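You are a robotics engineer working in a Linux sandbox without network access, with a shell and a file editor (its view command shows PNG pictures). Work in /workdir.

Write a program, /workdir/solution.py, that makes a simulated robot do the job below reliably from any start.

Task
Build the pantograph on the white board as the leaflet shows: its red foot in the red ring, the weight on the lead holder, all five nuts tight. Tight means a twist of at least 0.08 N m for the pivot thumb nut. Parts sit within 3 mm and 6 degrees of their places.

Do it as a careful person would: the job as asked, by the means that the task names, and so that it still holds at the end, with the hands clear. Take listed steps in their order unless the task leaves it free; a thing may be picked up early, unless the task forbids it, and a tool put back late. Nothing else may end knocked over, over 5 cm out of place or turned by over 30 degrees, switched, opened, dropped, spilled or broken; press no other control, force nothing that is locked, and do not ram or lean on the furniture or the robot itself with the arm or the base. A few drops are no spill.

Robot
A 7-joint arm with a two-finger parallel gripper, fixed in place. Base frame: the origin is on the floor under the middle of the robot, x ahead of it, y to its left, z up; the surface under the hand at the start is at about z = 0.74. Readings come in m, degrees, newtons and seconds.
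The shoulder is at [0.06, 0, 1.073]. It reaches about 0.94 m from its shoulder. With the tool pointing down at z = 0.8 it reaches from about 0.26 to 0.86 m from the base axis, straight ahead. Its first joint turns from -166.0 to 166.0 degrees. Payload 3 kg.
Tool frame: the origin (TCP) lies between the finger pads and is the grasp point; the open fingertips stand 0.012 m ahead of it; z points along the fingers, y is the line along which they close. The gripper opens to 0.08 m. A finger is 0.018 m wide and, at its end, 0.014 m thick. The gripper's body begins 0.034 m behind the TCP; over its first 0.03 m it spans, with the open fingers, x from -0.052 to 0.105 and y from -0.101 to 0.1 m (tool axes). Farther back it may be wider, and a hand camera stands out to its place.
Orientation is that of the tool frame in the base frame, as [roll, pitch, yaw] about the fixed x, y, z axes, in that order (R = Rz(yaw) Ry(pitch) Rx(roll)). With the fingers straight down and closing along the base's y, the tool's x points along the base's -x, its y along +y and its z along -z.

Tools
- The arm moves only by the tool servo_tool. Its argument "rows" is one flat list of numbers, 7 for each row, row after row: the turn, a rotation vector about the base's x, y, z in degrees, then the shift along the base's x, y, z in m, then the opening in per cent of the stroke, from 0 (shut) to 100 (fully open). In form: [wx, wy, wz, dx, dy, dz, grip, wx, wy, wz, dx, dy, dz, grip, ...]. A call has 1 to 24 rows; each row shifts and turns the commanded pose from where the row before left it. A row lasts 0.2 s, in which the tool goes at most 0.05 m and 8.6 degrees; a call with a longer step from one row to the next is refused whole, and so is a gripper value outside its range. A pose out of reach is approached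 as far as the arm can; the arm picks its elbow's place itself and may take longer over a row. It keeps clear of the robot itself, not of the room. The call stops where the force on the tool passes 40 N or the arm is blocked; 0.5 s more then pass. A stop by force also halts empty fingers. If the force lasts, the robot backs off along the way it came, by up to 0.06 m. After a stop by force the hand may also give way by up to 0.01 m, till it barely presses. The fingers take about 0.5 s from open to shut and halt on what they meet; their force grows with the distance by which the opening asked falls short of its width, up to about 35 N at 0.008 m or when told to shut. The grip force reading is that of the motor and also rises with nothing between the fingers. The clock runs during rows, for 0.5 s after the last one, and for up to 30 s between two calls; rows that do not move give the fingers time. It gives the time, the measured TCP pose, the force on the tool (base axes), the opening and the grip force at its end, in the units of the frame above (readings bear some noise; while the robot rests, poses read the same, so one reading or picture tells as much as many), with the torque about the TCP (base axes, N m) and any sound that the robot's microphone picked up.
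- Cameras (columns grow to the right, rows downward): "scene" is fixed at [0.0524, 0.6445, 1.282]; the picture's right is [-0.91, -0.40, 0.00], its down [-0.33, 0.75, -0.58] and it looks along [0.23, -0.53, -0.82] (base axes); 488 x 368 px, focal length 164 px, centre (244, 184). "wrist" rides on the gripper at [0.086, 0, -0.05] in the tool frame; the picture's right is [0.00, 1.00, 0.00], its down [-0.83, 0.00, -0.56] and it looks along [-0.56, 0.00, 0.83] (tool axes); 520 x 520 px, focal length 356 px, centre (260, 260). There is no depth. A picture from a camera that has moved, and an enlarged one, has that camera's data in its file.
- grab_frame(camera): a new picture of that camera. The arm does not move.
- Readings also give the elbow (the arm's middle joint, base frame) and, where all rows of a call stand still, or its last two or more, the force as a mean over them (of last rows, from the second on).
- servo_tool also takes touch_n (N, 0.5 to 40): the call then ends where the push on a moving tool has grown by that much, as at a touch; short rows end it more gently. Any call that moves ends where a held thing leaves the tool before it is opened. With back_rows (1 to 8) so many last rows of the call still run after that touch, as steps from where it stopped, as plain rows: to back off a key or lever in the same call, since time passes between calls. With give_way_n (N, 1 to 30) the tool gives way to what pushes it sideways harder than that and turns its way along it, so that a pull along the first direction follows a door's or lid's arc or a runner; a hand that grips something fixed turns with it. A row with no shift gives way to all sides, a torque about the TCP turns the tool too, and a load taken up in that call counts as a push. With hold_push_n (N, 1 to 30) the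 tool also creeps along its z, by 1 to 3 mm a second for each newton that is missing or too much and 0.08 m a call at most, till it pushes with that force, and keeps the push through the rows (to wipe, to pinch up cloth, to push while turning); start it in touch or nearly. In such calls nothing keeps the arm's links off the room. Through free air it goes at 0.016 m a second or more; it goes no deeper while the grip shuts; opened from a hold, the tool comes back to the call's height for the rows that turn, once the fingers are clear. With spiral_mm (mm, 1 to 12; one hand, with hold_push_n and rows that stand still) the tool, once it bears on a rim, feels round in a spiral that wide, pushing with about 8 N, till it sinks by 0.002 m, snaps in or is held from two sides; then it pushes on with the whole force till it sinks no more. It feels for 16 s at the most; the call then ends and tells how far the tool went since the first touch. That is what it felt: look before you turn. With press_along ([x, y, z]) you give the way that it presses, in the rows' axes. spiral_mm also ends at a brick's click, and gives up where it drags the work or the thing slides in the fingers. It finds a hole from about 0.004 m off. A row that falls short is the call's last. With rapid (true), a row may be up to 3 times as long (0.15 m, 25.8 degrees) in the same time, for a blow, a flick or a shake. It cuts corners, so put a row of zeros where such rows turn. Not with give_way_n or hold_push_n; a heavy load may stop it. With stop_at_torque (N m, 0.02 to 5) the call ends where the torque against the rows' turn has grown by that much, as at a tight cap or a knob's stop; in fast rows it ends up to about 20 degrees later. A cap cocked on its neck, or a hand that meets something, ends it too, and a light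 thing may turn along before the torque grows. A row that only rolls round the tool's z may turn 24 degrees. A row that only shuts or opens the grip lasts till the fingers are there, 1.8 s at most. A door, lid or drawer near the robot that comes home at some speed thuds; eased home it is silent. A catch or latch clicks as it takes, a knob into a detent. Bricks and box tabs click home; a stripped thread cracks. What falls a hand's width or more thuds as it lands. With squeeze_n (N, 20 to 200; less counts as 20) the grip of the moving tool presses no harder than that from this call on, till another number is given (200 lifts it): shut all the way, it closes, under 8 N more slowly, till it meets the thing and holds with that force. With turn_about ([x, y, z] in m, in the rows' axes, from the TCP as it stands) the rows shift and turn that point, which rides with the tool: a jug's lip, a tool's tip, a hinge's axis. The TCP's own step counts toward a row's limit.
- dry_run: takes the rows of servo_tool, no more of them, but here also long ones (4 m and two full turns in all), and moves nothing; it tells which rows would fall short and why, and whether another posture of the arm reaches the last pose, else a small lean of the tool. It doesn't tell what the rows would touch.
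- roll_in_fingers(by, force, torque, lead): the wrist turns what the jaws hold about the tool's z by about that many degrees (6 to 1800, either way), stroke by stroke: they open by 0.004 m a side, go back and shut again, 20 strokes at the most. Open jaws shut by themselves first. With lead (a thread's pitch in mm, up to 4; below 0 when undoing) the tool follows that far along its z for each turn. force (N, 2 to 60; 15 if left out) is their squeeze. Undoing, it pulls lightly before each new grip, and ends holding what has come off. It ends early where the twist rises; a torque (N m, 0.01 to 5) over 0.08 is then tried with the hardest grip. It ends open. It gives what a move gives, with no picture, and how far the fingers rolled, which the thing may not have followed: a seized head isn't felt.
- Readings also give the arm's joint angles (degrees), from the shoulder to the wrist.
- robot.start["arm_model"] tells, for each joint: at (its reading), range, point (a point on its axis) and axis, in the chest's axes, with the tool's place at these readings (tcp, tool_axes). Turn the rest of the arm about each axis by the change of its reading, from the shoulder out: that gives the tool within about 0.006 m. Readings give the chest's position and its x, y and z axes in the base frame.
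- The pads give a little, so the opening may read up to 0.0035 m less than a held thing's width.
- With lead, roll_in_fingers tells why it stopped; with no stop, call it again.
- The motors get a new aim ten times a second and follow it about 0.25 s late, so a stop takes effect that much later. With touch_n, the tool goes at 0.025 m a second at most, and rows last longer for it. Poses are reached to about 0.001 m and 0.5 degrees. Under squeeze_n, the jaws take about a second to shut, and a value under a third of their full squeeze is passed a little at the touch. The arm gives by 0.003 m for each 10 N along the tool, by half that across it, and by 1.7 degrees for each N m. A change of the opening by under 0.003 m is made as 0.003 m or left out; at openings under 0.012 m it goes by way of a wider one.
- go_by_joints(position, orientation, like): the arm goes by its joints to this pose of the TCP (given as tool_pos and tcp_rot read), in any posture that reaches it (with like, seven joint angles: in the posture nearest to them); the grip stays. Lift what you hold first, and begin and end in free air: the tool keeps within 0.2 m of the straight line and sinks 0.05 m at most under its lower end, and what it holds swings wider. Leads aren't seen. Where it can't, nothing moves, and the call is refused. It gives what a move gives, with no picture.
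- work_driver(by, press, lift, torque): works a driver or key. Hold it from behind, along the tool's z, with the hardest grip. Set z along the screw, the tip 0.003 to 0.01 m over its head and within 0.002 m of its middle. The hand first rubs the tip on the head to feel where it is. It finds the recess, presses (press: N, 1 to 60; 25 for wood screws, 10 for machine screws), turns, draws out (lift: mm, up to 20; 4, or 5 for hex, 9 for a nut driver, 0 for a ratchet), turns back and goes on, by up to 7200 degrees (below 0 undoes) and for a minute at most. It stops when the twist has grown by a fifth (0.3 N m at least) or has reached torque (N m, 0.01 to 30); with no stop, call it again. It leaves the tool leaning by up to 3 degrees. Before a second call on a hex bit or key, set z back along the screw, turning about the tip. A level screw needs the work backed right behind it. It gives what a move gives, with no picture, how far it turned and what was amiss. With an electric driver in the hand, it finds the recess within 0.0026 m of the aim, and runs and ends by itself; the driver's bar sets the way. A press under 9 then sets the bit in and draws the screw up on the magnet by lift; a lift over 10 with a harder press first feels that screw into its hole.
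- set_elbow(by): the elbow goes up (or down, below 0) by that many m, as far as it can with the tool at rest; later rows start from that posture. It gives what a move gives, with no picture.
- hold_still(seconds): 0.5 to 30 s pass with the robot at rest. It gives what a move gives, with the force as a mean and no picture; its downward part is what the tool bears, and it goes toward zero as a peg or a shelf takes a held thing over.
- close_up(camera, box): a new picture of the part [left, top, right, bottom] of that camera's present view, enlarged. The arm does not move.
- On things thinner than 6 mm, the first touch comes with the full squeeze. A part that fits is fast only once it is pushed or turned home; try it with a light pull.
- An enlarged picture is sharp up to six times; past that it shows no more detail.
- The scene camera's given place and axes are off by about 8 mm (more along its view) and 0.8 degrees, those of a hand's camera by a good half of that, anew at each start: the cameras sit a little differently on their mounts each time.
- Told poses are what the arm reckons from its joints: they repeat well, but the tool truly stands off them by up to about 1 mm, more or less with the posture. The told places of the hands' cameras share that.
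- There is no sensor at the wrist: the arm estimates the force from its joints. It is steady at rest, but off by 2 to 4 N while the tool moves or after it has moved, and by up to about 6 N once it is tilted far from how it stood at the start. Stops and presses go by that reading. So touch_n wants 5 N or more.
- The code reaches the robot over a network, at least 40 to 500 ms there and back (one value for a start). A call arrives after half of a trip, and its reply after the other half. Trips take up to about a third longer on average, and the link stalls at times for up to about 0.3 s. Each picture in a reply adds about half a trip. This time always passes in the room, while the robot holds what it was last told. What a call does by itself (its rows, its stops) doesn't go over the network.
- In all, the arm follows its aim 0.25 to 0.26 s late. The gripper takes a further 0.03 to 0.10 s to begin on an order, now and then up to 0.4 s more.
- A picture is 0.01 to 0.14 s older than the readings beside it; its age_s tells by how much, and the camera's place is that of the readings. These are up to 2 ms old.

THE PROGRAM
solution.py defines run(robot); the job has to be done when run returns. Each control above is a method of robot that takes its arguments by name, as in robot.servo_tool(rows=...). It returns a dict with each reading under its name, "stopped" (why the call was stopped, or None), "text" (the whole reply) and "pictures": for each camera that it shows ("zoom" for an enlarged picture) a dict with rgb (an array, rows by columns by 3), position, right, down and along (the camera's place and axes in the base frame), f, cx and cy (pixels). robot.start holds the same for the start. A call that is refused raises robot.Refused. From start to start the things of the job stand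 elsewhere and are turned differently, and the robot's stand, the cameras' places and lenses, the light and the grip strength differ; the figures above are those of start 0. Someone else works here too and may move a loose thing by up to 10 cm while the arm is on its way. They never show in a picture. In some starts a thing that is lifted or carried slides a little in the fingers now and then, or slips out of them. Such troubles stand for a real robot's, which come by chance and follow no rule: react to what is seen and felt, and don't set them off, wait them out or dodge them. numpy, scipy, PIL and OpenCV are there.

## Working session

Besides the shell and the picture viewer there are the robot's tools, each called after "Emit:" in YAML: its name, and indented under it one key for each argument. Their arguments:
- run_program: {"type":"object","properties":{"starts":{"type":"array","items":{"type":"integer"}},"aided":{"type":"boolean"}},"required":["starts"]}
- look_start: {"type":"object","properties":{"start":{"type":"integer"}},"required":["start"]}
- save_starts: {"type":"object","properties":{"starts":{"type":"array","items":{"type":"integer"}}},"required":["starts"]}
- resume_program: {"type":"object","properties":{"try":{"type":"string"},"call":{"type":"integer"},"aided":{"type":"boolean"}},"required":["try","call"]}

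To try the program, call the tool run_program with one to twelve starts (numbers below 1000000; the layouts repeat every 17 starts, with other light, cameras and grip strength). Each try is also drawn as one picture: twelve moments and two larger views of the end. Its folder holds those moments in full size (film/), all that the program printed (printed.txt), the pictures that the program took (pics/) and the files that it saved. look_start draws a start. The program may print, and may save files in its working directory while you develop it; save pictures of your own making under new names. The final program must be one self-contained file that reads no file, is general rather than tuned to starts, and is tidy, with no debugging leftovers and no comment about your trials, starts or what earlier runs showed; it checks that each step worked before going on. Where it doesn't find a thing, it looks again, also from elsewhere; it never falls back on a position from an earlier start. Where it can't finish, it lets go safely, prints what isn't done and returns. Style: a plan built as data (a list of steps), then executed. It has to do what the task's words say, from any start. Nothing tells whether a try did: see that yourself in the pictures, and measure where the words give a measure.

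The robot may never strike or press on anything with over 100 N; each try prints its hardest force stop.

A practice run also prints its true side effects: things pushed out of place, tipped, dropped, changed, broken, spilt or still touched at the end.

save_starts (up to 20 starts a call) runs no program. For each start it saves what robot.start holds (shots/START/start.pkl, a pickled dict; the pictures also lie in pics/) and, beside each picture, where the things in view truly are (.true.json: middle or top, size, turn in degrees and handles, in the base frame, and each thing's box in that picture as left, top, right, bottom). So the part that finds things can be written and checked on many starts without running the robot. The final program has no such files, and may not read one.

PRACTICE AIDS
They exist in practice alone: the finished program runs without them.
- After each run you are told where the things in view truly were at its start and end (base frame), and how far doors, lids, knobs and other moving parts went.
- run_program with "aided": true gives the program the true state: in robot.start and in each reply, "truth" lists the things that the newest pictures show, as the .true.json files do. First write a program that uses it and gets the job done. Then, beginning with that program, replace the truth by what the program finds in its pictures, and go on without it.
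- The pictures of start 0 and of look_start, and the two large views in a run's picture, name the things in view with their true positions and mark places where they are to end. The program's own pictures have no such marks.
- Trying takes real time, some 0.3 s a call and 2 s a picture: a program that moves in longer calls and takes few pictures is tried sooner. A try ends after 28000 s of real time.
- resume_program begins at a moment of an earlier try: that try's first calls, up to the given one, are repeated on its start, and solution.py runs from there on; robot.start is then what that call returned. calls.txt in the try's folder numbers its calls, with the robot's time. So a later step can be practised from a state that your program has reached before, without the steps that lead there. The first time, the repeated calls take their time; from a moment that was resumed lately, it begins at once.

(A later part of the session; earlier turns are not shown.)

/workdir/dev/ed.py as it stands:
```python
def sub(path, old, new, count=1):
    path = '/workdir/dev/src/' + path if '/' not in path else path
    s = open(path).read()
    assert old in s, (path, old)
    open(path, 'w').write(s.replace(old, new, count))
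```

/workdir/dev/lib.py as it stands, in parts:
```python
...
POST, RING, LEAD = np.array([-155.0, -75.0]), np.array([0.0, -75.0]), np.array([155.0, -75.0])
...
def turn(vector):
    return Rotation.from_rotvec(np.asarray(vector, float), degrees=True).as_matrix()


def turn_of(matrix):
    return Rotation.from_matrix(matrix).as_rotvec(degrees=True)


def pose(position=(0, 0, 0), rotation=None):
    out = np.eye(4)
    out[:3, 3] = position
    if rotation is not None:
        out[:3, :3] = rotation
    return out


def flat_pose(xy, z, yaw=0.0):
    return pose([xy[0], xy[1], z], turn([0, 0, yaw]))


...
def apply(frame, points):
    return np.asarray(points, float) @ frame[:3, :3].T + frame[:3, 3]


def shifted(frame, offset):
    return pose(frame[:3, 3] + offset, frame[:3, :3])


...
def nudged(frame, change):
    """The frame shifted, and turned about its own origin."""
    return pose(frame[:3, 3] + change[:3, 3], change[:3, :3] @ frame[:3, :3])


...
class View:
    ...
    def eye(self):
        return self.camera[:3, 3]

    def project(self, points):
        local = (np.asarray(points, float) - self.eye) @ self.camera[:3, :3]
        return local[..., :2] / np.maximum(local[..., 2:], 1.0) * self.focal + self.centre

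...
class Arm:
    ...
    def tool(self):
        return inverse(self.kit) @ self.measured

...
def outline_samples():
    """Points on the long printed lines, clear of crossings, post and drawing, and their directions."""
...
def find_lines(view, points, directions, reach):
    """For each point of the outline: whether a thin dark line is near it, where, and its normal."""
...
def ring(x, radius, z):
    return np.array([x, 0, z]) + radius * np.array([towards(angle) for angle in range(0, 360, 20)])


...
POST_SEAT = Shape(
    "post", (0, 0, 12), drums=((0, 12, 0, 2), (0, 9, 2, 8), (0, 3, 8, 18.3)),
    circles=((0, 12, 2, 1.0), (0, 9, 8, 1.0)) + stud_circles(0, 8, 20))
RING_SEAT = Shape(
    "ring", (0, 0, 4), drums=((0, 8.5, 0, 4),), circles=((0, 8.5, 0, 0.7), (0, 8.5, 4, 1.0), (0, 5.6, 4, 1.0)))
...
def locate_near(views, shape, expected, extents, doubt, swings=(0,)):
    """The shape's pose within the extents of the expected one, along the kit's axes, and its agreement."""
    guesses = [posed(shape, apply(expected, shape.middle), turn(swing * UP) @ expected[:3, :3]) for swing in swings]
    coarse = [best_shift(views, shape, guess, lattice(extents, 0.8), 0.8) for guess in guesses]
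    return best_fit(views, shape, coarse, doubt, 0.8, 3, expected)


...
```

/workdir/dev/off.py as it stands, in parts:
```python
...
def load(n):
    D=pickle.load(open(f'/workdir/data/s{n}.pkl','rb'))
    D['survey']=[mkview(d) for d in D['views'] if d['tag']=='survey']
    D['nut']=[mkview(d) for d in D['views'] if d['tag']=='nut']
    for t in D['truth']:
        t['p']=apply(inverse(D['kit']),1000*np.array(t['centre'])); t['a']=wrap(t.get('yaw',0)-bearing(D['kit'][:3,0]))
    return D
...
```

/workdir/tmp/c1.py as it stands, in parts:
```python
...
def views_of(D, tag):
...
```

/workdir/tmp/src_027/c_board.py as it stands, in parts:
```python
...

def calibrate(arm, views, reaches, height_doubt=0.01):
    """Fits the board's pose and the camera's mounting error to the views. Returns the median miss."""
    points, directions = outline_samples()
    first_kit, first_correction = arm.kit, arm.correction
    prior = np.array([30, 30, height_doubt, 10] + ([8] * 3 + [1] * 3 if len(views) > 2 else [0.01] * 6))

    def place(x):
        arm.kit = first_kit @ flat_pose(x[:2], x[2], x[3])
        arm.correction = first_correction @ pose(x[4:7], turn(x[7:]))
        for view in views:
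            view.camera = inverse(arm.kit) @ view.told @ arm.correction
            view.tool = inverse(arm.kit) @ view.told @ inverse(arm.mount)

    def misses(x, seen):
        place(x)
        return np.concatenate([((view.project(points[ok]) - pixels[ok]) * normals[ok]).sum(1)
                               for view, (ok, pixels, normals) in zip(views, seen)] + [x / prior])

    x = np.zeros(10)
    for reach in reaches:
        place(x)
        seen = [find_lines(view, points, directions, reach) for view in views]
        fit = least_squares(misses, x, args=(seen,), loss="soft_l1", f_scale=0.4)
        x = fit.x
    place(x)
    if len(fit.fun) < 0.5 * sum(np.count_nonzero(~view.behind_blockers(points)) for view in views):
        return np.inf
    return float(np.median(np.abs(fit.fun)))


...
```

View /workdir/tmp/v.png

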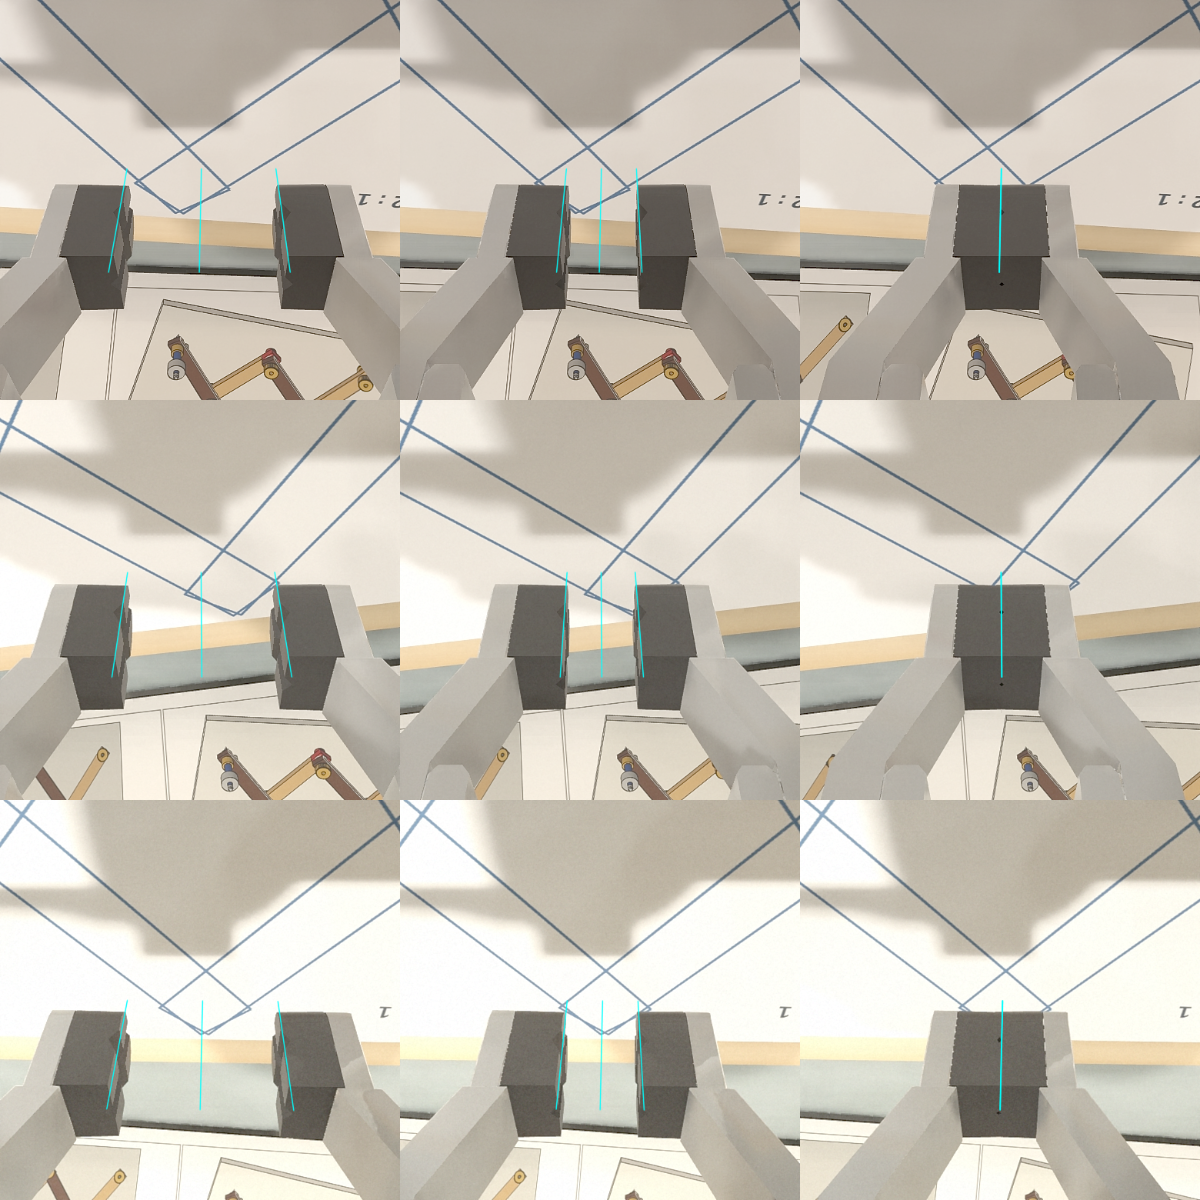

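```bash
cd /workdir; cat > tmp/c3.py <<'EOF'
import sys; sys.path.insert(0,'tmp')
from c1 import *
points,directions=outline_samples()
for s in (63,67,51,54):
    D=pickle.load(open(f'runs/028_start{s}/cal.pkl','rb'))
    print(s)
    E=[e for e in D['log'] if e['tag'] in('cal','far')]
    for v,e in zip(views_of(D,'cal')+views_of(D,'far'),E):
        ok,pix,nor=find_lines(v,points,directions,4)
        c0=v.camera.copy()
        def m(x):
            v.camera=shifted(c0,x[:3]); 
            return ((v.project(points[ok])-pix[ok])*nor[ok]).sum(1)
        if ok.sum()<20: print('   few',ok.sum()); continue
        r0=np.median(np.abs(m(np.zeros(3))))
        f=least_squares(m,np.zeros(3),loss='soft_l1',f_scale=.4)
        def m6(x):
            v.camera=nudged(c0,pose(x[:3],turn(x[3:]))); 
            return ((v.project(points[ok])-pix[ok])*nor[ok]).sum(1)
        g=least_squares(m6,np.zeros(6),loss='soft_l1',f_scale=.4)
        print('  ',e['tag'],'n',ok.sum(),'res %.2f -> %.2f -> %.2f'%(r0,np.median(np.abs(f.fun)),np.median(np.abs(g.fun))),'shift',f.x,'6dof',g.x,'q',np.round(e['q']).astype(int))
EOF
python3 tmp/c3.py; sed -n 1,16p runs/027_start63/trace.txt | cut -c1-170;  sed -n 1,16p runs/028_start63/trace.txt | cut -c1-170
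```

```text
63
   cal n 200 res 0.92 -> 0.14 -> 0.12 shift [-2.13 -1.84  3.37] 6dof [-1.93 -3.94  0.42  0.34 -0.1   0.1 ] q [ 69 -29  24 153  14  55  82]
   cal n 200 res 0.41 -> 0.14 -> 0.03 shift [ 0.09 -0.96  0.98] 6dof [ 0.66 -3.28  0.51  0.47  0.1  -0.01] q [ 53  24  -2 100   1  80  -1]
   cal n 163 res 0.19 -> 0.15 -> 0.03 shift [ 0.21 -0.2   0.55] 6dof [-1.67 -2.26  0.88  0.4  -0.39 -0.19] q [ 46  13 -11 120  26  57  52]
   cal n 144 res 0.30 -> 0.09 -> 0.02 shift [ 0.47 -0.74  0.98] 6dof [ 0.2  -1.75  0.03  0.34 -0.07  0.02] q [ 44   8  -5 136   1  35 -14]
   cal n 124 res 0.25 -> 0.16 -> 0.02 shift [-0.65 -1.55  1.05] 6dof [-0.64 -1.61 -0.64  0.33 -0.03 -0.02] q [ 65  12  -1 140  -6  18  18]
   cal n 140 res 0.33 -> 0.09 -> 0.03 shift [-0.23  0.04  0.34] 6dof [ 0.23 -0.84  0.37  0.22  0.1   0.16] q [ 50  15  10 122 -18  46 -69]
   cal n 197 res 0.38 -> 0.07 -> 0.03 shift [-0.19  0.25  1.22] 6dof [-1.31 -2.3   1.55  0.5  -0.2   0.06] q [  35    3   15  145  -15    8 -163]
   cal n 180 res 0.21 -> 0.15 -> 0.06 shift [0.38 0.11 0.6 ] 6dof [-0.82  1.36  0.43 -0.3  -0.32  0.05] q [  34   20   10  119   -6   41 -178]
   cal n 80 res 1.08 -> 0.18 -> 0.04 shift [ 0.22 -0.58 -0.24] 6dof [ 0.15 -1.11 -0.88  0.3   0.01 -0.04] q [ 66  30 -14 123  16  29 -11]
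   far n 176 res 0.38 -> 0.09 -> 0.06 shift [-0.34 -0.12  0.93] 6dof [-1.4  -2.12  1.44  0.49 -0.22  0.07] q [  14   11   38  130  -10   41 -178]
   far n 158 res 0.22 -> 0.12 -> 0.04 shift [ 0.15 -0.33  0.46] 6dof [-0.47 -0.75  0.67  0.02 -0.13 -0.21] q [ 23  10  28 130  -7  41 -90]
   far n 195 res 0.17 -> 0.22 -> 0.03 shift [-0.13 -0.46  0.18] 6dof [-0.34 -1.91 -0.63  0.37  0.01 -0.19] q [ 31   9  20 131  -5  41  -2]
   far n 173 res 0.40 -> 0.08 -> 0.03 shift [-0.03 -0.38  1.1 ] 6dof [-0.45 -1.62  0.47  0.32 -0.12 -0.  ] q [ 38   9  13 131  -3  40  88]
67
   cal n 83 res 0.41 -> 0.08 -> 0.08 shift [ 0.32 -2.73  1.61] 6dof [-0.03 -3.38 -0.6   0.24 -0.03 -0.02] q [  8 -43 -10 158  -7  65   4]
   cal n 86 res 0.49 -> 0.11 -> 0.10 shift [ 0.52 -2.54  2.51] 6dof [-0.77 -4.03  1.18  0.22 -0.11 -0.07] q [ 10 -17 -11 126  -3  83   3]
   cal n 200 res 0.23 -> 0.06 -> 0.03 shift [-0.27 -1.23  1.71] 6dof [-0.05 -3.89  0.46  0.35  0.02  0.02] q [ 23 -17   4 126   1  83  -1]
   cal n 200 res 0.23 -> 0.12 -> 0.02 shift [-0.19 -0.43  0.85] 6dof [ 0.35 -2.48  0.47  0.41  0.1   0.01] q [ 27  16   9 112  -2  77   2]
   cal n 155 res 0.26 -> 0.15 -> 0.03 shift [ 0.26 -0.35  0.82] 6dof [ 0.13 -2.01  0.89  0.33 -0.04 -0.11] q [ 20  11  -1 124  23  55  54]
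   cal n 149 res 0.50 -> 0.14 -> 0.02 shift [ 0.8  -0.9   0.46] 6dof [ 0.34 -1.62  0.11  0.18 -0.08 -0.11] q [ 19   6   3 140  -1  34 -12]
   cal n 134 res 0.20 -> 0.08 -> 0.02 shift [-0.58 -0.78  0.36] 6dof [-0.16 -1.35  0.2   0.14  0.09  0.07] q [ 33   2  15 155 -13  14  25]
   cal n 140 res 0.30 -> 0.09 -> 0.02 shift [-0.22 -0.22  0.58] 6dof [-0.15 -1.66  0.27  0.34  0.02  0.03] q [ 27   4  17 138 -17  41 -68]
   cal n 200 res 0.18 -> 0.12 -> 0.04 shift [0.06 0.03 0.71] 6dof [ 0.01 -3.85  1.23  0.77 -0.01  0.01] q [  29   -5    4  154  -11    6 -166]
   cal n 200 res 0.16 -> 0.05 -> 0.05 shift [0.24 0.18 0.44] 6dof [-0.21  0.23  0.87  0.03 -0.12  0.05] q [  31   16   -3  125    2   39 -184]
   cal n 82 res 0.72 -> 0.15 -> 0.04 shift [ 0.38 -0.33 -0.15] 6dof [ 0.5  -0.59 -0.45  0.15  0.09 -0.04] q [ 61  27 -23 132  24  25 -16]
   far n 171 res 0.67 -> 0.11 -> 0.06 shift [-0.32 -0.34  0.22] 6dof [-0.29 -3.52  1.26  0.79 -0.   -0.01] q [   6    2   28  140   -2   38 -184]
   far n 156 res 0.20 -> 0.08 -> 0.03 shift [ 0.26 -0.25  0.6 ] 6dof [-0.61 -1.5   0.8   0.26 -0.19 -0.11] q [  9   2  26 140  -1  39 -94]
   far n 197 res 0.44 -> 0.12 -> 0.02 shift [ 0.08 -0.78  0.33] 6dof [ 0.14 -1.72 -0.17  0.24  0.02 -0.05] q [ 11   2  23 140  -1  38  -4]
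   far n 172 res 0.37 -> 0.15 -> 0.04 shift [-0.24 -0.45  0.06] 6dof [ 0.91 -1.32  0.75  0.21  0.29  0.  ] q [ 14   2  21 140  -1  39  85]
51
   cal n 200 res 0.46 -> 0.08 -> 0.04 shift [-1.11 -1.23  0.39] 6dof [-0.07 -1.76  1.91  0.01  0.21  0.05] q [ 67  -8   0 131   0  57  67]
   cal n 199 res 0.44 -> 0.07 -> 0.03 shift [-0.42 -0.54  0.62] 6dof [-0.59 -1.93  0.32  0.28 -0.03  0.01] q [ 53  24  -8 100   3  81  -2]
   cal n 157 res 0.16 -> 0.15 -> 0.03 shift [ 0.27 -0.11  0.68] 6dof [ 0.19 -1.27  0.78  0.23 -0.03 -0.14] q [ 49  16 -20 118  28  58  52]
   cal n 156 res 0.38 -> 0.07 -> 0.02 shift [ 0.69 -0.64  0.16] 6dof [-0.21 -1.35  0.4   0.12 -0.22 -0.09] q [ 46  11 -12 134   4  36 -15]
   cal n 127 res 0.25 -> 0.06 -> 0.02 shift [-0.24 -1.09  0.7 ] 6dof [-0.58 -0.88  0.01  0.1  -0.07 -0.09] q [ 67  11  -9 142  -3  18  16]
   cal n 148 res 0.28 -> 0.12 -> 0.03 shift [-0.22 -0.08  0.61] 6dof [-0.57 -2.24  0.56  0.52 -0.08  0.03] q [ 52  14   2 124 -15  45 -70]
   cal n 200 res 0.17 -> 0.12 -> 0.04 shift [0.01 0.13 0.71] 6dof [ 0.95 -4.42  1.58  0.91  0.17 -0.02] q [  37    3    8  145  -11    8 -165]
   cal n 182 res 0.13 -> 0.07 -> 0.07 shift [0.22 0.17 0.46] 6dof [0.31 0.11 0.4  0.01 0.04 0.01] q [  36   22    3  117   -1   42 -181]
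   cal n 81 res 0.64 -> 0.09 -> 0.04 shift [-0.12 -0.02 -0.37] 6dof [-0.47 -0.16 -0.57  0.09 -0.11 -0.1 ] q [ 69  32 -21 123  23  28 -15]
   far n 182 res 0.56 -> 0.15 -> 0.06 shift [-0.26 -0.55  0.39] 6dof [ 0.78 -3.86  1.64  0.85  0.23 -0.05] q [  20    9   27  131   -6   41 -181]
   far n 159 res 0.44 -> 0.14 -> 0.04 shift [0.26 0.09 1.03] 6dof [-0.83 -1.94  1.36  0.42 -0.25 -0.2 ] q [ 26   9  20 131  -5  41 -92]
   far n 193 res 0.24 -> 0.09 -> 0.03 shift [ 0.18 -0.22  0.6 ] 6dof [-0.59 -0.94  0.23  0.19 -0.14 -0.08] q [ 33   8  13 131  -3  41  -3]
   far n 172 res 0.38 -> 0.22 -> 0.03 shift [-0.09 -0.41  0.19] 6dof [ 1.11 -0.63  1.21  0.08  0.33 -0.1 ] q [ 39   8   7 132  -2  40  86]
54
   cal n 39 res 0.54 -> 0.04 -> 0.03 shift [-2.28  0.85  2.05] 6dof [-2.85 -2.18  0.45  0.27 -0.35 -0.09] q [  6 -12   0 141   0  50   6]
   cal n 98 res 0.36 -> 0.08 -> 0.06 shift [ 0.08 -2.28  3.26] 6dof [-2.39 -3.78  1.69  0.24 -0.23 -0.11] q [  6 -17   0 126   0  82   0]
   cal n 200 res 0.16 -> 0.11 -> 0.03 shift [ 0.08 -0.41  0.88] 6dof [ 0.73 -1.93  0.58  0.3   0.12 -0.01] q [ 26  25  17 101  -6  80   5]
   cal n 158 res 0.15 -> 0.07 -> 0.02 shift [ 0.21 -0.42  0.98] 6dof [-0.83 -2.14  1.09  0.35 -0.22 -0.01] q [ 19  16   6 117  20  56  57]
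   cal n 155 res 0.25 -> 0.08 -> 0.02 shift [ 0.68 -1.06  0.82] 6dof [ 0.78 -1.44  0.24  0.15  0.03  0.01] q [ 16  12  12 132  -4  36  -9]
   cal n 141 res 0.53 -> 0.08 -> 0.02 shift [-0.62 -0.28  0.  ] 6dof [ 0.1  -1.02  0.09  0.1   0.13  0.16] q [ 35  10  17 144 -16  18  26]
   cal n 150 res 0.10 -> 0.06 -> 0.03 shift [-0.04 -0.14  0.4 ] 6dof [-0.24 -0.18  0.47  0.02 -0.05  0.05] q [ 22  14  28 126 -23  46 -64]
   cal n 200 res 0.16 -> 0.09 -> 0.03 shift [ 0.01 -0.07  0.7 ] 6dof [-1.67 -2.34  1.25  0.45 -0.33 -0.02] q [   6    3   32  145  -20    8 -158]
   cal n 184 res 0.21 -> 0.18 -> 0.07 shift [0.2  0.18 0.19] 6dof [-1.47  1.86  0.49 -0.34 -0.43  0.12] q [   5   25   30  115  -18   44 -170]
   cal n 85 res 0.44 -> 0.12 -> 0.03 shift [ 0.24 -0.07  0.01] 6dof [ 0.6  -0.29 -0.2   0.11  0.14  0.05] q [ 43  30  -2 123   2  27   0]
   far n 181 res 0.18 -> 0.10 -> 0.06 shift [ 0.08 -0.01  0.23] 6dof [-1.2  -2.15  1.    0.53 -0.29  0.04] q [ -14   15   56  130  -19   43 -172]
   far n 158 res 0.10 -> 0.06 -> 0.03 shift [0.12 0.05 0.27] 6dof [-0.67  0.36  0.9  -0.11 -0.2  -0.05] q [ -1  12  42 131 -12  41 -86]
   far n 194 res 0.23 -> 0.10 -> 0.02 shift [-0.16 -0.57  0.44] 6dof [ 0.41 -1.27  0.04  0.18  0.1   0.05] q [ 10  10  31 131  -8  41   1]
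   far n 174 res 0.18 -> 0.06 -> 0.04 shift [-0.54 -0.13  0.89] 6dof [-0.06 -1.27  0.94  0.23  0.1   0.12] q [ 19   9  22 131  -6  41  89]
   # 1 0.8 servo_tool {'rows': 1} [ 38.2 375.7 261.8] h0.0 l0.1 F [0.0, 0.0, 0.1] T [0.0, 0.01, 0.0] w 0.0802 0.1 q 69 24 82 
outline None 0.9
   # 3 5.7 servo_tool {'rows': 10} [ -0.6  11.6 194.7] h-263.5 l25.0 F [-0.9, 0.0, -0.1] T [-0.03, -0.07, 0.29] w 0.0802 0.1 q 54 -2 -1 
   # 5 8.8 servo_tool {'rows': 12} [107.   -1.3 185.6] h11.4 l20.0 F [-2.2, 1.3, 0.5] T [-0.11, -0.27, 0.16] w 0.0802 0.1 q 47 -12 53 
   # 7 12.2 servo_tool {'rows': 14} [114.7 -43.2 138.7] h-263.4 l0.3 F [-0.1, 0.1, 0.5] T [-0.14, -0.17, 0.27] w 0.0802 0.1 q 44 -5 -13 
   # 9 14.9 servo_tool {'rows': 6} [-102.9  -52.   115.3] h-263.3 l9.9 F [-0.8, -0.3, 0.2] T [-0.14, -0.2, 0.3] w 0.0802 0.0 q 65 -1 17 
   # 11 18.4 servo_tool {'rows': 14} [-62.1   4.  162.9] h-173.6 l10.1 F [-1.9, -0.3, -0.8] T [-0.06, -0.24, 0.32] w 0.0802 0.1 q 50 10 -69 
   # 13 21.7 servo_tool {'rows': 13} [  0.5 -11.3 194.4] h-88.3 l25.5 F [-0.9, -0.1, 0.0] T [0.07, -0.1, 0.13] w 0.0802 0.1 q 35 15 -162 
   # 15 23.9 servo_tool {'rows': 4} [ 68.3  43.6 140.1] h-88.5 l0.3 F [-1.7, -0.3, 0.3] T [0.15, -0.35, -0.06] w 0.0802 0.1 q 34 11 -178 
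calibrated [402.37 431.26 758.99] -45.04 [ 88.25   4.   -55.89] [ 0.09 -0.67 -0.03]
   # 17 29.3 servo_tool {'rows': 23} [ 0.8 15.5 37.1] h-263.5 l0.3 F [-1.0, -1.1, 0.6] T [0.13, -0.24, 0.27] w 0.03 0.1 q 66 -14 -10 
   # 19 30.8 servo_tool {'rows': 4} [ 0.  15.4 18.5] h-263.2 l0.1 F [-1.4, 0.7, 2.1] T [0.06, -0.28, 0.22] w 0.03 0.2 q 67 -14 -12 
   # 20 34.4 servo_tool {'rows': 20, 'touch_n': 6} [-0.3 14.9 12.2] h-263.2 l0.1 F [-0.3, 0.5, -0.5] T [0.05, -0.24, 0.27] w 0.03 0.2 q 66 -13 -12 stopped in row 15: the 
   # 21 35.4 servo_tool {'rows': 2} [ 0.4 15.1 71.6] h-263.7 l0.4 F [-1.4, -0.5, 0.1] T [0.05, -0.19, 0.31] w 0.03 0.0 q 68 -16 -10 
touched 0.259 [402.37 431.26 759.2 ] -45.03 [ 88.11   3.98 -56.18] [ 0.13 -0.67 -0.03]
   # 22 36.7 servo_tool {'rows': 1} [ 0.4 15.5 71.4] h-263.7 l0.4 F [-1.0, -0.5, 0.6] T [0.05, -0.16, 0.32] w 0.0798 0.0 q 68 -16 -10 
   # 1 0.8 servo_tool {'rows': 1} [ 38.2 375.7 261.8] h0.0 l0.1 F [-0.1, 0.0, 0.0] T [0.0, -0.01, 0.0] w 0.0802 0.1 q 69 24 82 
outline None 0.9
   # 3 5.8 servo_tool {'rows': 10} [ -0.9  11.8 194.7] h-263.5 l24.9 F [-1.8, 0.2, -0.5] T [0.03, -0.16, 0.26] w 0.0802 0.1 q 53 -2 -1 
   # 5 9.1 servo_tool {'rows': 12} [106.6  -1.5 185.3] h11.3 l20.2 F [-0.3, 0.7, 0.4] T [0.01, -0.02, 0.12] w 0.0802 0.1 q 46 -11 52 
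   # 7 12.5 servo_tool {'rows': 14} [114.8 -44.7 139.8] h-263.1 l0.2 F [0.0, -0.1, 0.0] T [-0.08, -0.11, 0.24] w 0.0802 0.1 q 44 -5 -14 
   # 9 14.4 servo_tool {'rows': 6} [-104.3  -53.6  115.5] h-263.6 l9.9 F [-0.3, -0.9, 0.3] T [0.02, -0.29, 0.22] w 0.0802 0.0 q 65 -1 18 
   # 11 17.9 servo_tool {'rows': 14} [-62.4   3.3 164. ] h-173.3 l9.9 F [-1.2, -0.7, -1.3] T [-0.01, -0.28, 0.31] w 0.0802 0.1 q 50 10 -69 
   # 13 21.2 servo_tool {'rows': 13} [  0.3 -12.4 194.9] h-88.3 l25.1 F [-1.9, 0.5, -0.2] T [-0.17, -0.43, 0.18] w 0.0802 0.1 q 35 15 -163 
   # 15 22.7 servo_tool {'rows': 4} [ 68.5  43.  140.7] h-88.6 l0.4 F [-1.0, -0.3, 0.7] T [-0.16, -0.38, 0.14] w 0.0802 0.1 q 34 10 -178 
calibrated [402.48 431.41 757.79] -45.13 [ 88.47   2.25 -54.55] [-0.   -0.34  0.17]
   # 17 28.1 servo_tool {'rows': 23} [ 0.3 12.5 38.3] h-263.9 l0.7 F [-0.6, 0.0, 1.2] T [0.01, -0.08, 0.24] w 0.03 0.1 q 66 -14 -11 
   # 19 29.6 servo_tool {'rows': 4} [-0.2 14.1 20.4] h-263.5 l0.4 F [-0.9, -0.7, 0.5] T [0.03, -0.18, 0.2] w 0.03 0.2 q 66 -13 -11 
   # 20 33.0 servo_tool {'rows': 21, 'touch_n': 6} [-0.1 13.6 13.5] h-263.5 l0.4 F [-1.1, -0.6, 1.8] T [0.12, -0.2, 0.15] w 0.03 0.1 q 65 -12 -12 stopped in row 14: the f
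   # 21 34.1 servo_tool {'rows': 2} [-0.1 14.7 71.9] h-263.5 l0.2 F [-1.4, -0.5, -0.1] T [0.02, -0.29, 0.13] w 0.03 0.0 q 67 -15 -8 
touched 0.306 [402.45 431.38 759.27] -45.06 [ 87.65   2.17 -56.59] [ 0.26 -0.31  0.11]
   # 22 37.0 servo_tool {'rows': 11} [  0.5 -75.3  24.1] h11.4 l0.1 F [-0.9, 0.5, 0.0] T [-0.05, -0.01, 0.15] w 0.0798 0.1 q 85 -27 62 
```

```bash
cd /workdir; for s in 55 56 57 58 59 60 61 63 66; do echo "== $s"; grep -h "^stroke\|^TIGHT\|^registered" runs/027_start$s/trace.txt | awk '/^stroke/{printf "%s ", $3} /^TIGHT/{printf "|\n"} /^registered/{print}' | cut -c1-150 | head -8; done; grep -v '^   #' runs/027_start55/trace.txt | grep -A22 "STEP nut tight on the top" | cut -c1-170
```

```text
== 55
4.49 4.14 3.17 2.77 1.78 1.89 0.71 0.56 |
4.99 4.47 3.79 3.21 2.28 1.89 0.99 |
4.97 4.2 3.19 2.44 1.66 0.97 0.89 |
4.82 4.17 3.88 2.64 1.73 1.08 1.15 |
4.84 4.07 3.28 2.47 1.7 1.71 1.58 0.67 |
registered [ 1.4  -0.02 -0.  ]
registered [-0.25 -0.13  0.  ]
registered [ 0.24 -0.1   0.  ]
== 56
registered [ 0.49  0.23 -0.  ]
4.38 3.47 3.27 2.46 1.88 0.94 0.61 |
4.4 4.12 3.22 2.69 1.72 0.88 0.46 |
4.34 3.85 3.38 2.28 1.64 0.71 0.54 |
4.79 3.62 2.91 2.41 1.68 0.83 0.71 |
4.5 3.72 2.98 2.69 1.96 1.99 1.09 0.71 |
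registered [-0.2  -0.26 -0.  ]
registered [ 0.72 -0.18  0.  ]
== 57
4.86 4.16 3.45 2.87 2.08 1.36 1.41 |
5.0 4.26 3.47 2.99 2.03 2.18 1.2 1.21 |
5.06 4.53 3.77 3.01 2.13 1.29 1.45 1.22 1.27 0.81 |
5.04 4.36 3.53 2.91 2.33 1.37 1.15 1.18 |
5.12 4.46 3.64 3.15 2.29 1.47 1.11 1.21 |
registered [ 0.3  -0.12 -0.  ]
registered [ 0.66 -0.12  0.  ]
registered [-0.12  0.19  0.  ]
== 58
4.72 3.79 2.57 2.52 1.48 0.67 |
4.85 4.15 3.07 1.97 1.04 0.87 0.82 1.24 |
5.02 3.25 2.68 2.29 1.39 0.82 0.7 |
registered [ 1.16  1.51 -0.  ]
registered [0.03 0.15 0.  ]
4.55 3.83 3.07 2.07 1.24 1.08 1.12 1.0 |
registered [ 0.34 -1.06 -0.  ]
registered [-0.3   0.63  0.  ]
== 59
4.37 3.73 3.59 2.84 2.03 1.2 0.58 |
4.38 4.15 3.11 2.53 1.76 0.99 0.57 |
4.64 registered [30.17 36.88 -0.  ]
registered [ -32.52 -208.28   -0.  ]
registered [ 0.42  0.02 -0.  ]
registered [-0.3  -0.05 -0.  ]
registered [-0.15 -0.32 -0.  ]
registered [-0.67  0.06 -0.  ]
== 60
4.3 3.49 2.96 2.26 1.32 0.67 0.49 |
4.4 3.75 3.22 2.37 1.81 0.99 0.55 |
4.68 3.9 2.87 2.52 1.54 0.76 0.48 |
4.31 3.72 2.73 2.2 1.41 0.63 |
4.51 3.87 3.39 2.38 1.91 1.08 0.48 |
registered [ 0.7   0.77 -0.  ]
registered [ 0.27  0.55 -0.  ]
registered [-0.24 -0.15 -0.  ]
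== 61
4.66 3.56 3.17 2.51 1.5 1.01 0.43 |
4.51 3.89 3.12 2.36 2.13 1.88 1.45 0.53 |
4.48 4.61 3.02 2.67 2.39 1.76 1.59 0.97 0.49 |
4.93 3.96 3.24 2.33 1.74 1.14 0.42 |
4.56 3.75 2.96 2.61 2.33 2.14 1.37 0.82 |
registered [ 1.53  0.11 -0.  ]
registered [-0.03 -0.17 -0.  ]
registered [0.24 0.26 0.  ]
== 63
4.9 3.25 3.42 3.06 2.1 1.18 0.82 0.36 |
5.25 3.3 3.07 2.47 2.69 2.02 1.74 1.23 0.44 |
registered [ 7.19  5.5  -0.  ]
registered [-0.23 -0.59 -0.  ]
registered [-1.01 -0.03 -0.  ]
registered [ 1.41  0.52 -0.  ]
registered [-0.66  0.47  0.  ]
registered [-0.05 -0.58 -0.  ]
== 66
registered [-0.13  0.01 -0.  ]
registered [ 0.13  0.11 -0.  ]
registered [-0.1   0.07 -0.  ]
STEP nut tight on the top stud
089 inspect nut fit 0.85 at [ 342.4 -174.8  -16. ] yaw -0.29 tilt 15.8 ERR [-0.4 -0.5  1.3] tilt 17 turn 148.0
090 before grasp nut fit 0.81 at [ 342.3 -175.3  -16.4] yaw -0.29 tilt 15.8 d [-0.11 -0.54 -0.3 ] [-0.05 -0.02  0.  ] ERR [-0.5 -0.9  0.9] tilt 17 turn 148.0
091 in hand nut fit 0.93 at [ 342.6 -175.3    2.3] yaw 82.41 tilt 14.8 d [ 0.26  0.4  -0.85] [ 0.22  1.04 -0.  ] ERR [-0.2 -0.8  1.6] tilt 16 turn 149.0
092 inspect nut fit 0.88 at [325.4 120.8 -10. ] yaw 0.00 tilt 0.0 ERR [0.4 0.5 0.5] tilt 0 turn 173.0
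093 before grasp nut fit 0.95 at [324.9 120.5 -10.2] yaw 0.00 tilt 0.1 d [-0.44 -0.23 -0.25] [-0.08 -0.03  0.  ] ERR [-0.   0.3  0.3] tilt 0 turn 173.0
094 in hand nut fit 0.95 at [325.2 120.6   9. ] yaw 90.05 tilt 1.0 d [0.26 0.48 0.78] [-0.89  0.37  0.  ] ERR [0.2 0.4 0.5] tilt 1 turn 173.0
095 seat stud in its hole fit 0.84 at [  5.7 106.7   1.4] yaw -0.00 tilt 0.0 d [ 5.65 -1.57  1.37] [ 0.   -0.02 -0.  ]
096 in hand nut fit 0.93 at [  5.7 106.5  43.8] yaw -135.07 tilt 0.8 d [ 0.04  0.14 -0.  ] [-0.78  0.37  0.  ] ERR [ 0.4 -1.1  1.3] tilt 1 turn -52.0
hover miss [-0.31 -0.16  8.4 ] [ 0.01 -0.22 -0.07]
lowered 5.2
097 seated nut fit 0.94 at [  6.5 105.2  31. ] yaw -0.00 tilt 0.4 d [ 0.46 -0.74  4.97] [ 0.37  0.02 -0.  ] ERR [ 1.2 -1.   1.5] tilt 0 turn 87.0
stroke 0 4.97
098 seated nut fit 0.92 at [  6.5 104.3  30.2] yaw 0.00 tilt 0.3 d [-0.04 -0.88  4.2 ] [ 0.28 -0.08  0.  ] ERR [ 1.1 -0.5  0.7] tilt 0 turn 164.0
stroke 1 4.2
099 seated nut fit 0.94 at [  7.  104.2  29.2] yaw -0.00 tilt 0.3 d [ 0.54 -0.13  3.19] [ 0.25 -0.09 -0.  ] ERR [ 0.3 -0.6  0.7] tilt 0 turn -106.0
stroke 2 3.19
100 seated nut fit 0.91 at [  6.7 103.6  28.4] yaw -0.00 tilt 0.2 d [-0.34 -0.53  2.44] [ 0.2  -0.05 -0.  ] ERR [ 0.6 -0.4  1. ] tilt 0 turn -16.0
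stroke 3 2.44
101 seated nut fit 0.92 at [  5.2 104.   27.7] yaw -0.00 tilt 0.2 d [-1.47  0.41  1.66] [ 0.09 -0.14 -0.  ] ERR [ 0.6 -1.4  1.2] tilt 0 turn 74.0
stroke 4 1.66
102 seated nut fit 0.93 at [  5.5 104.1  27. ] yaw -0.00 tilt 0.3 d [0.32 0.08 0.97] [ 0.26 -0.07 -0.  ] ERR [0.9 0.1 0.5] tilt 0 turn 164.0
stroke 5 0.97
```

```bash
cd /workdir; grep -v '^   #' runs/027_start67/trace.txt | sed -n 14,62p | cut -c1-175
```

```text
lowered 0.3
006 in hand long pale bar fit 0.91 at [-155.   -74.7    9.3] yaw 49.59 tilt 0.4 d [-0.1  -0.16  0.84] [ 0.03 -0.26 -0.08] ERR [ 0.6 -0.6  1.2] yaw -0.54 tilt 1
007 seated long pale bar fit 0.69 at [-154.7  -74.2    8.8] yaw 49.63 tilt 0.1 d [ 0.79 -0.17  0.93] [-0.03 -0.08 -0.14] ERR [ 0.8 -0.1  0.2] yaw -0.49 tilt 0
STEP short pale bar with its red foot in the ring
008 inspect short pale bar fit 0.73 at [-477.1 -171.1  -10.9] yaw 14.62 tilt 5.2 ERR [ 1.2 -0.1  0.7] yaw -0.50 tilt 4
009 before grasp short pale bar fit 0.74 at [-477.  -171.2  -10.9] yaw 14.91 tilt 5.2 d [ 0.01  0.12 -0.  ] [-0.02  0.02  0.29] ERR [1.2 0.  0.7] yaw -0.22 tilt 4
010 in hand short pale bar fit 0.83 at [-476.3 -171.2    8.6] yaw 15.16 tilt 4.5 d [ 0.56 -0.03  0.98] [-0.71  0.78  0.09] ERR [2.  0.5 0.4] yaw 0.03 tilt 4
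011 seat ring fit 0.96 at [  0.4 -74.1   0.5] yaw -0.00 tilt 0.0 d [0.37 0.9  0.54] [-0.03  0.03  0.  ]
012 in hand short pale bar fit 0.83 at [ -0.1 -74.5  23.4] yaw 49.47 tilt 0.3 d [-0.01 -0.09  0.02] [-0.01  0.1  -0.01] ERR [ 1.4 -0.4  0.4] yaw -0.65 tilt 0
hover miss [-0.29  0.58  7.46] [ 0.05 -0.15 -0.01]
lowered 1.07
013 in hand short pale bar fit 0.81 at [  0.5 -73.6   9.1] yaw 49.49 tilt 0.5 d [ 0.21  0.04 -0.05] [ 0.31 -0.15  0.03] ERR [ 1.3 -0.3  0.5] yaw 0.36 tilt 0
014 seated short pale bar fit 0.68 at [  0.4 -74.    9.1] yaw 49.48 tilt 0.4 d [0.11 0.07 0.78] [-0.36  0.26 -0.  ] ERR [ 1.1 -0.6  0. ] yaw 0.35 tilt 0
STEP washer on the left stud
015 inspect washer fit 0.98 at [-384.7   75.    -2. ] yaw 0.00 tilt 0.0 ERR [ 1.5  0.5 -0.2] tilt 0
016 before grasp washer fit 0.98 at [-384.9   74.9   -2.1] yaw 0.00 tilt 0.0 d [-0.16 -0.15 -0.08] [-0.   -0.02  0.  ] ERR [ 1.4  0.3 -0.3] tilt 0
017 in hand washer fit 0.97 at [-384.6   74.7   16.1] yaw 165.25 tilt 0.4 d [0.34 0.16 0.18] [-0.36 -0.01  0.  ] ERR [ 1.7  0.2 -0.1] tilt 1
018 seat stud fit 0.83 at [-77.3  16.8   1.1] yaw 0.00 tilt 0.1 d [0.12 0.22 1.13] [-0.03 -0.08  0.  ]
019 in hand washer fit 0.94 at [-77.3  16.5  43.6] yaw 44.68 tilt 0.5 d [-0.1  -0.01  0.03] [-0.32  0.13  0.  ] ERR [ 0.6 -0.7  0.4] tilt 1
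hover miss [-0.13 -0.01 19.21] [-0.12 -0.   -0.32]
lowered 5.0
020 seated washer fit 0.97 at [-77.5  17.   15.4] yaw 45.00 tilt 0.1 d [-0.01  0.21  0.37] [-0.03 -0.08  0.  ] ERR [ 0.3 -0.3  0.1] tilt 0
STEP washer on the top stud
021 inspect washer fit 0.98 at [-384.8 -104.8   -2. ] yaw -0.00 tilt 0.0 ERR [ 1.1  0.3 -0.2] tilt 0
022 before grasp washer fit 0.99 at [-384.5 -105.    -1.9] yaw -0.00 tilt 0.0 d [ 0.34 -0.23  0.1 ] [-0.  0. -0.] ERR [ 1.4  0.  -0.1] tilt 0
023 in hand washer fit 0.93 at [-384.4 -104.8   15.9] yaw 149.84 tilt 0.3 d [-0.04  0.16  0.32] [-0.4  -0.21 -0.  ] ERR [ 1.5  0.3 -0.4] tilt 1
024 seat stud fit 0.79 at [  0.1 108.8  -0.3] yaw -0.00 tilt 0.1 d [ 0.02  0.53 -0.29] [ 0.02 -0.1  -0.  ]
025 in hand washer fit 0.90 at [  0.3 108.9  43.8] yaw 44.74 tilt 0.5 d [-0.25  0.01  0.14] [-0.38  0.07  0.  ] ERR [ 0.5 -0.4  0.5] tilt 1
hover miss [ 0.26 -0.07 18.98] [-0.09  0.08 -0.26]
lowered 15.98
026 in hand washer fit 0.92 at [  0.1 109.2  59.5] yaw 44.75 tilt 1.6 d [ 0.31  0.02 -0.43] [-0.25  1.54  0.  ] ERR [-0.3 -0.8  1.3] tilt 1
TROUBLE the washer did not go onto the stud
STEP washer on the top stud
027 seat stud fit 0.62 at [  0.2 108.4   0.8] yaw 0.00 tilt 0.1 d [0.17 0.15 0.78] [0.03 0.04 0.  ]
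028 in hand washer fit 0.83 at [  0.4 109.   43.3] yaw 120.32 tilt 1.3 d [ 0.27 -0.01 -0.16] [-0.38  1.31  0.  ] ERR [ 1.3 -1.   1. ] tilt 1
hover miss [-0.15  0.59 19.2 ] [-0.02 -0.06  0.32]
lowered 5.0
029 seated washer fit 0.00 at [ -2.2 110.8  12.2] yaw 120.00 tilt 0.0 d [ 3.28  0.88 -2.8 ] [0. 0. 0.] ERR [-0.6  1.4 -3. ] tilt 0
TROUBLE the washer is not seated
STEP washer on the top stud
030 inspect washer fit 0.49 at [  8.2 109.6 -16.6] yaw 0.00 tilt 0.0 ERR [  9.9   0.3 -31.9] tilt 0
031 inspect washer fit 0.96 at [-384.8  -44.9   -2. ] yaw 0.00 tilt 0.0 ERR [ 0.5  0.1 -0.2] tilt 0
032 before grasp washer fit 0.99 at [-384.5  -45.2   -2. ] yaw -0.00 tilt 0.0 d [ 0.27 -0.28  0.04] [-0.01 -0.   -0.  ] ERR [ 0.8 -0.2 -0.2] tilt 0
033 in hand washer fit 0.87 at [-384.6  -44.9   16.6] yaw 149.98 tilt 0.5 d [0.27 0.45 0.23] [-0.41 -0.2   0.  ] ERR [ 0.7  0.1 -0.6] tilt 3
034 seat stud fit 0.74 at [ -0.1 109.2   0.4] yaw -0.00 tilt 0.1 d [-0.15  0.99  0.38] [ 0.04 -0.06 -0.  ]
035 in hand washer fit 0.79 at [ -0.1 109.   43.3] yaw 45.08 tilt 0.6 d [-0.14  0.02  0.05] [-0.36 -0.15 -0.  ] ERR [ 0.2 -0.4  0. ] tilt 3
hover miss [-0.12 -0.24 18.79] [-0.13 -0.23  0.08]
lowered 6.59
036 seated washer fit 0.86 at [ -0.4 108.6  19.3] yaw 45.00 tilt 0.0 d [-0.56 -0.26  4.32] [-0.01  0.02 -0.  ] ERR [ 0.6 -0.   0.1] tilt 0
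```

```bash
cd /workdir; PYTHONPATH=dev python3 - <<'EOF'
from ed import sub
sub('c_board.py', '''def calibrate(arm, views, reaches, height_doubt=0.01):
    """Fits the board's pose and the camera's mounting error to the views. Returns the median miss."""
    points, directions = outline_samples()
    first_kit, first_correction = arm.kit, arm.correction
    prior = np.array([30, 30, height_doubt, 10] + ([8] * 3 + [1] * 3 if len(views) > 2 else [0.01] * 6))

    def place(x):
        arm.kit = first_kit @ flat_pose(x[:2], x[2], x[3])
        arm.correction = first_correction @ pose(x[4:7], turn(x[7:]))
        for view in views:
''', '''def calibrate(arm, views, reaches, height_doubt=0.01, sightings=()):
    """Fits the board's pose and the camera's mounting error to the views. Returns the median miss.

    Sightings are pairs of a close view and the pixel at which it shows the middle of the ring.
    """
    points, directions = outline_samples()
    first_kit, first_correction = arm.kit, arm.correction
    prior = np.array([30, 30, height_doubt, 10] + ([8] * 3 + [1] * 3 if len(views) > 2 else [0.01] * 6) + [1, 1])

    def place(x):
        arm.kit = first_kit @ flat_pose(x[:2], x[2], x[3])
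        arm.correction = first_correction @ pose(x[4:7], turn(x[7:10]))
        for view in views + [view for view, _ in sightings]:
''')
sub('c_board.py', '''        return np.concatenate([((view.project(points[ok]) - pixels[ok]) * normals[ok]).sum(1)
                               for view, (ok, pixels, normals) in zip(views, seen)] + [x / prior])

    x = np.zeros(10)
''', '''        ring_top = np.add(RING_SEAT.middle, [*(RING + x[10:]), 0])
        return np.concatenate([((view.project(points[ok]) - pixels[ok]) * normals[ok]).sum(1)
                               for view, (ok, pixels, normals) in zip(views, seen)] + [x / prior]
                              + [(view.project(ring_top) - pixel) * 356 / view.focal for view, pixel in sightings] * 60)

    x = np.zeros(12)
''')
EOF
python3 dev/build.py --lib; cat > tmp/c4.py <<'EOF'
import sys; sys.path.insert(0,'tmp')
from c1 import *
class A: pass
for s in (63,67,51,54,58,59,60,61):
    D=pickle.load(open(f'runs/028_start{s}/cal.pkl','rb'))
    cal=views_of(D,'cal')[-8:-1]; rv=views_of(D,'ring')[1::2]
    si=[(v,v.project(apply(locate_near([v],RING_SEAT,flat_pose(RING,0),(5,5,0),[4,4,.01,.01,.01,.01])[0],RING_SEAT.middle))) for v in rv]
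    for name,vs,ss in (('old',cal,[]),('ring4',cal,si),('ring3',cal,[si[0],si[1],si[3]]),('ring+far',cal+views_of(D,'far'),si)):
        a=A(); a.kit=D['kit']; a.correction=D['correction']; a.mount=D['mount']
        m=calibrate(a,vs,(8,4,3),0.01,ss)
        E=dict(D,kit=a.kit,correction=a.correction)
        out=[]
        for tag,shape,xy,sl,zd in (('post',POST_SEAT,POST,slice(None),.01),('ring',RING_SEAT,RING,slice(1,None,2),4)):
            M=[];b=[];z=[]
            for v in views_of(E,tag)[sl]:
                p,f=locate_near([v],shape,flat_pose(xy,0),(5,5,0),[4,4,zd,.01,.01,.01])
                M.append(np.c_[np.eye(2),v.tool[:2,:2]]); b.append(p[:2,3]-xy); z.append(p[2,3])
            M=np.concatenate(M);b=np.concatenate(b); x=np.linalg.lstsq(M,b,rcond=None)[0]
            out+= [tag,x[2:],round(np.mean(z),2)]
        print(s,name.ljust(9),round(m,2),a.correction[:3,3],turn_of(a.correction[:3,:3]),*out)
EOF
python3 tmp/c4.py
```

```text
63 old       0.31 [ 2.18  2.22 -6.09] [ 0.26 -0.31  0.11] post [-0.67  0.17] 0.0 ring [-0.74  0.12] 0.45
63 ring4     0.2 [ 1.93  0.77 -6.08] [-0.04 -0.26  0.07] post [0.37 0.08] 0.0 ring [0.23 0.  ] 0.23
63 ring3     0.23 [ 1.99  0.81 -6.08] [-0.03 -0.27  0.07] post [0.34 0.1 ] 0.0 ring [0.2  0.03] 0.24
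63 ring+far  0.21 [ 1.97  0.62 -6.26] [-0.09 -0.26  0.11] post [0.39 0.08] 0.0 ring [0.41 0.01] 0.39
67 old       0.22 [-0.34  1.88 -4.69] [-0.15 -0.21  0.15] post [-0.49  0.06] 0.0 ring [-0.25  0.16] 0.42
67 ring4     0.21 [-0.67  1.13 -4.65] [-0.3  -0.15  0.13] post [ 0.07 -0.12] 0.0 ring [ 0.23 -0.03] 0.28
67 ring3     0.23 [-0.54  1.06 -4.63] [-0.31 -0.18  0.13] post [ 0.12 -0.04] 0.0 ring [0.26 0.05] 0.25
67 ring+far  0.26 [-0.67  1.14 -4.69] [-0.29 -0.16  0.1 ] post [ 0.07 -0.13] 0.0 ring [ 0.25 -0.03] 0.29
51 old       0.24 [ 0.79 -5.32 -3.89] [-0.02  0.59  0.03] post [ 0.1  -0.15] 0.0 ring [-0.16 -0.22] 0.05
51 ring4     0.24 [ 1.13 -5.54 -3.87] [-0.07  0.52  0.02] post [0.27 0.04] 0.0 ring [-0.01 -0.01] 0.01
51 ring3     0.26 [ 1.14 -5.51 -3.87] [-0.06  0.52  0.02] post [0.25 0.05] 0.0 ring [-0.04 -0.  ] 0.01
51 ring+far  0.28 [ 1.15 -5.59 -3.87] [-0.09  0.5  -0.02] post [0.26 0.03] 0.0 ring [ 0.01 -0.01] 0.04
54 old       0.19 [ 6.08 -3.47 -8.58] [-0.15 -0.36 -0.01] post [-0.62  0.54] 0.0 ring [-0.58  0.45] -0.02
54 ring4     0.18 [ 5.35 -4.1  -8.58] [-0.28 -0.22 -0.01] post [-0.16  0.14] 0.0 ring [-0.15  0.01] -0.11
54 ring3     0.21 [ 5.39 -4.1  -8.58] [-0.28 -0.23 -0.01] post [-0.17  0.16] 0.0 ring [-0.16  0.03] -0.11
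54 ring+far  0.17 [ 5.39 -4.22 -8.78] [-0.31 -0.22  0.04] post [-0.14  0.15] 0.0 ring [0.04 0.02] 0.04
58 old       0.29 [1.47 1.16 1.75] [ 0.04 -0.31 -0.34] post [-0.24 -0.42] 0.0 ring [ 0.26 -0.43] 0.37
58 ring4     0.22 [2.16 1.   1.78] [ 0.01 -0.46 -0.36] post [-0.12 -0.02] 0.0 ring [0.36 0.01] 0.33
58 ring3     0.26 [2.17 0.96 1.78] [ 0.   -0.46 -0.37] post [-0.09 -0.01] 0.0 ring [0.39 0.02] 0.32
58 ring+far  0.21 [2.07 0.88 1.52] [-0.01 -0.4  -0.34] post [-0.07 -0.  ] 0.0 ring [0.59 0.01] 0.52
59 old       0.28 [ 2.8   0.96 -3.74] [ 0.31 -0.34  0.19] post [-0.29  0.47] 0.0 ring [-0.72  0.36] -0.33
59 ring4     0.26 [ 2.2   0.54 -3.71] [ 0.23 -0.22  0.19] post [0.03 0.12] -0.0 ring [-0.46 -0.  ] -0.43
59 ring3     0.3 [ 2.15  0.55 -3.72] [ 0.23 -0.21  0.19] post [0.02 0.09] -0.0 ring [-0.47 -0.03] -0.43
59 ring+far  0.28 [ 2.19  0.37 -3.95] [ 0.17 -0.22  0.16] post [0.06 0.12] 0.0 ring [-0.23  0.  ] -0.22
60 old       0.28 [ 2.94 -1.92 -2.27] [-0.61  0.21 -0.19] post [-0.3  -0.02] 0.0 ring [-0.65  0.01] -0.09
60 ring4     0.22 [ 2.9  -2.5  -2.21] [-0.73  0.22 -0.2 ] post [ 0.15 -0.03] 0.0 ring [-0.28 -0.01] -0.21
60 ring3     0.2 [ 2.97 -2.46 -2.22] [-0.72  0.2  -0.2 ] post [0.12 0.01] 0.0 ring [-0.3   0.03] -0.2
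60 ring+far  0.24 [ 2.89 -2.62 -2.35] [-0.77  0.22 -0.24] post [ 0.17 -0.04] 0.0 ring [-0.13 -0.01] -0.09
61 old       0.25 [-2.17 -0.59 -2.12] [ 0.22  0.16 -0.23] post [-0.52  0.06] 0.0 ring [-0.9   0.13] -0.09
61 ring4     0.27 [-2.38 -1.4  -2.05] [ 0.05  0.21 -0.25] post [ 0.1  -0.06] 0.0 ring [-0.37  0.01] -0.25
61 ring3     0.26 [-2.38 -1.5  -2.04] [ 0.03  0.2  -0.25] post [ 0.18 -0.06] 0.0 ring [-0.3   0.01] -0.28
61 ring+far  0.23 [-2.38 -1.52 -2.23] [ 0.02  0.21 -0.23] post [ 0.12 -0.05] 0.0 ring [-0.19  0.01] -0.1
```

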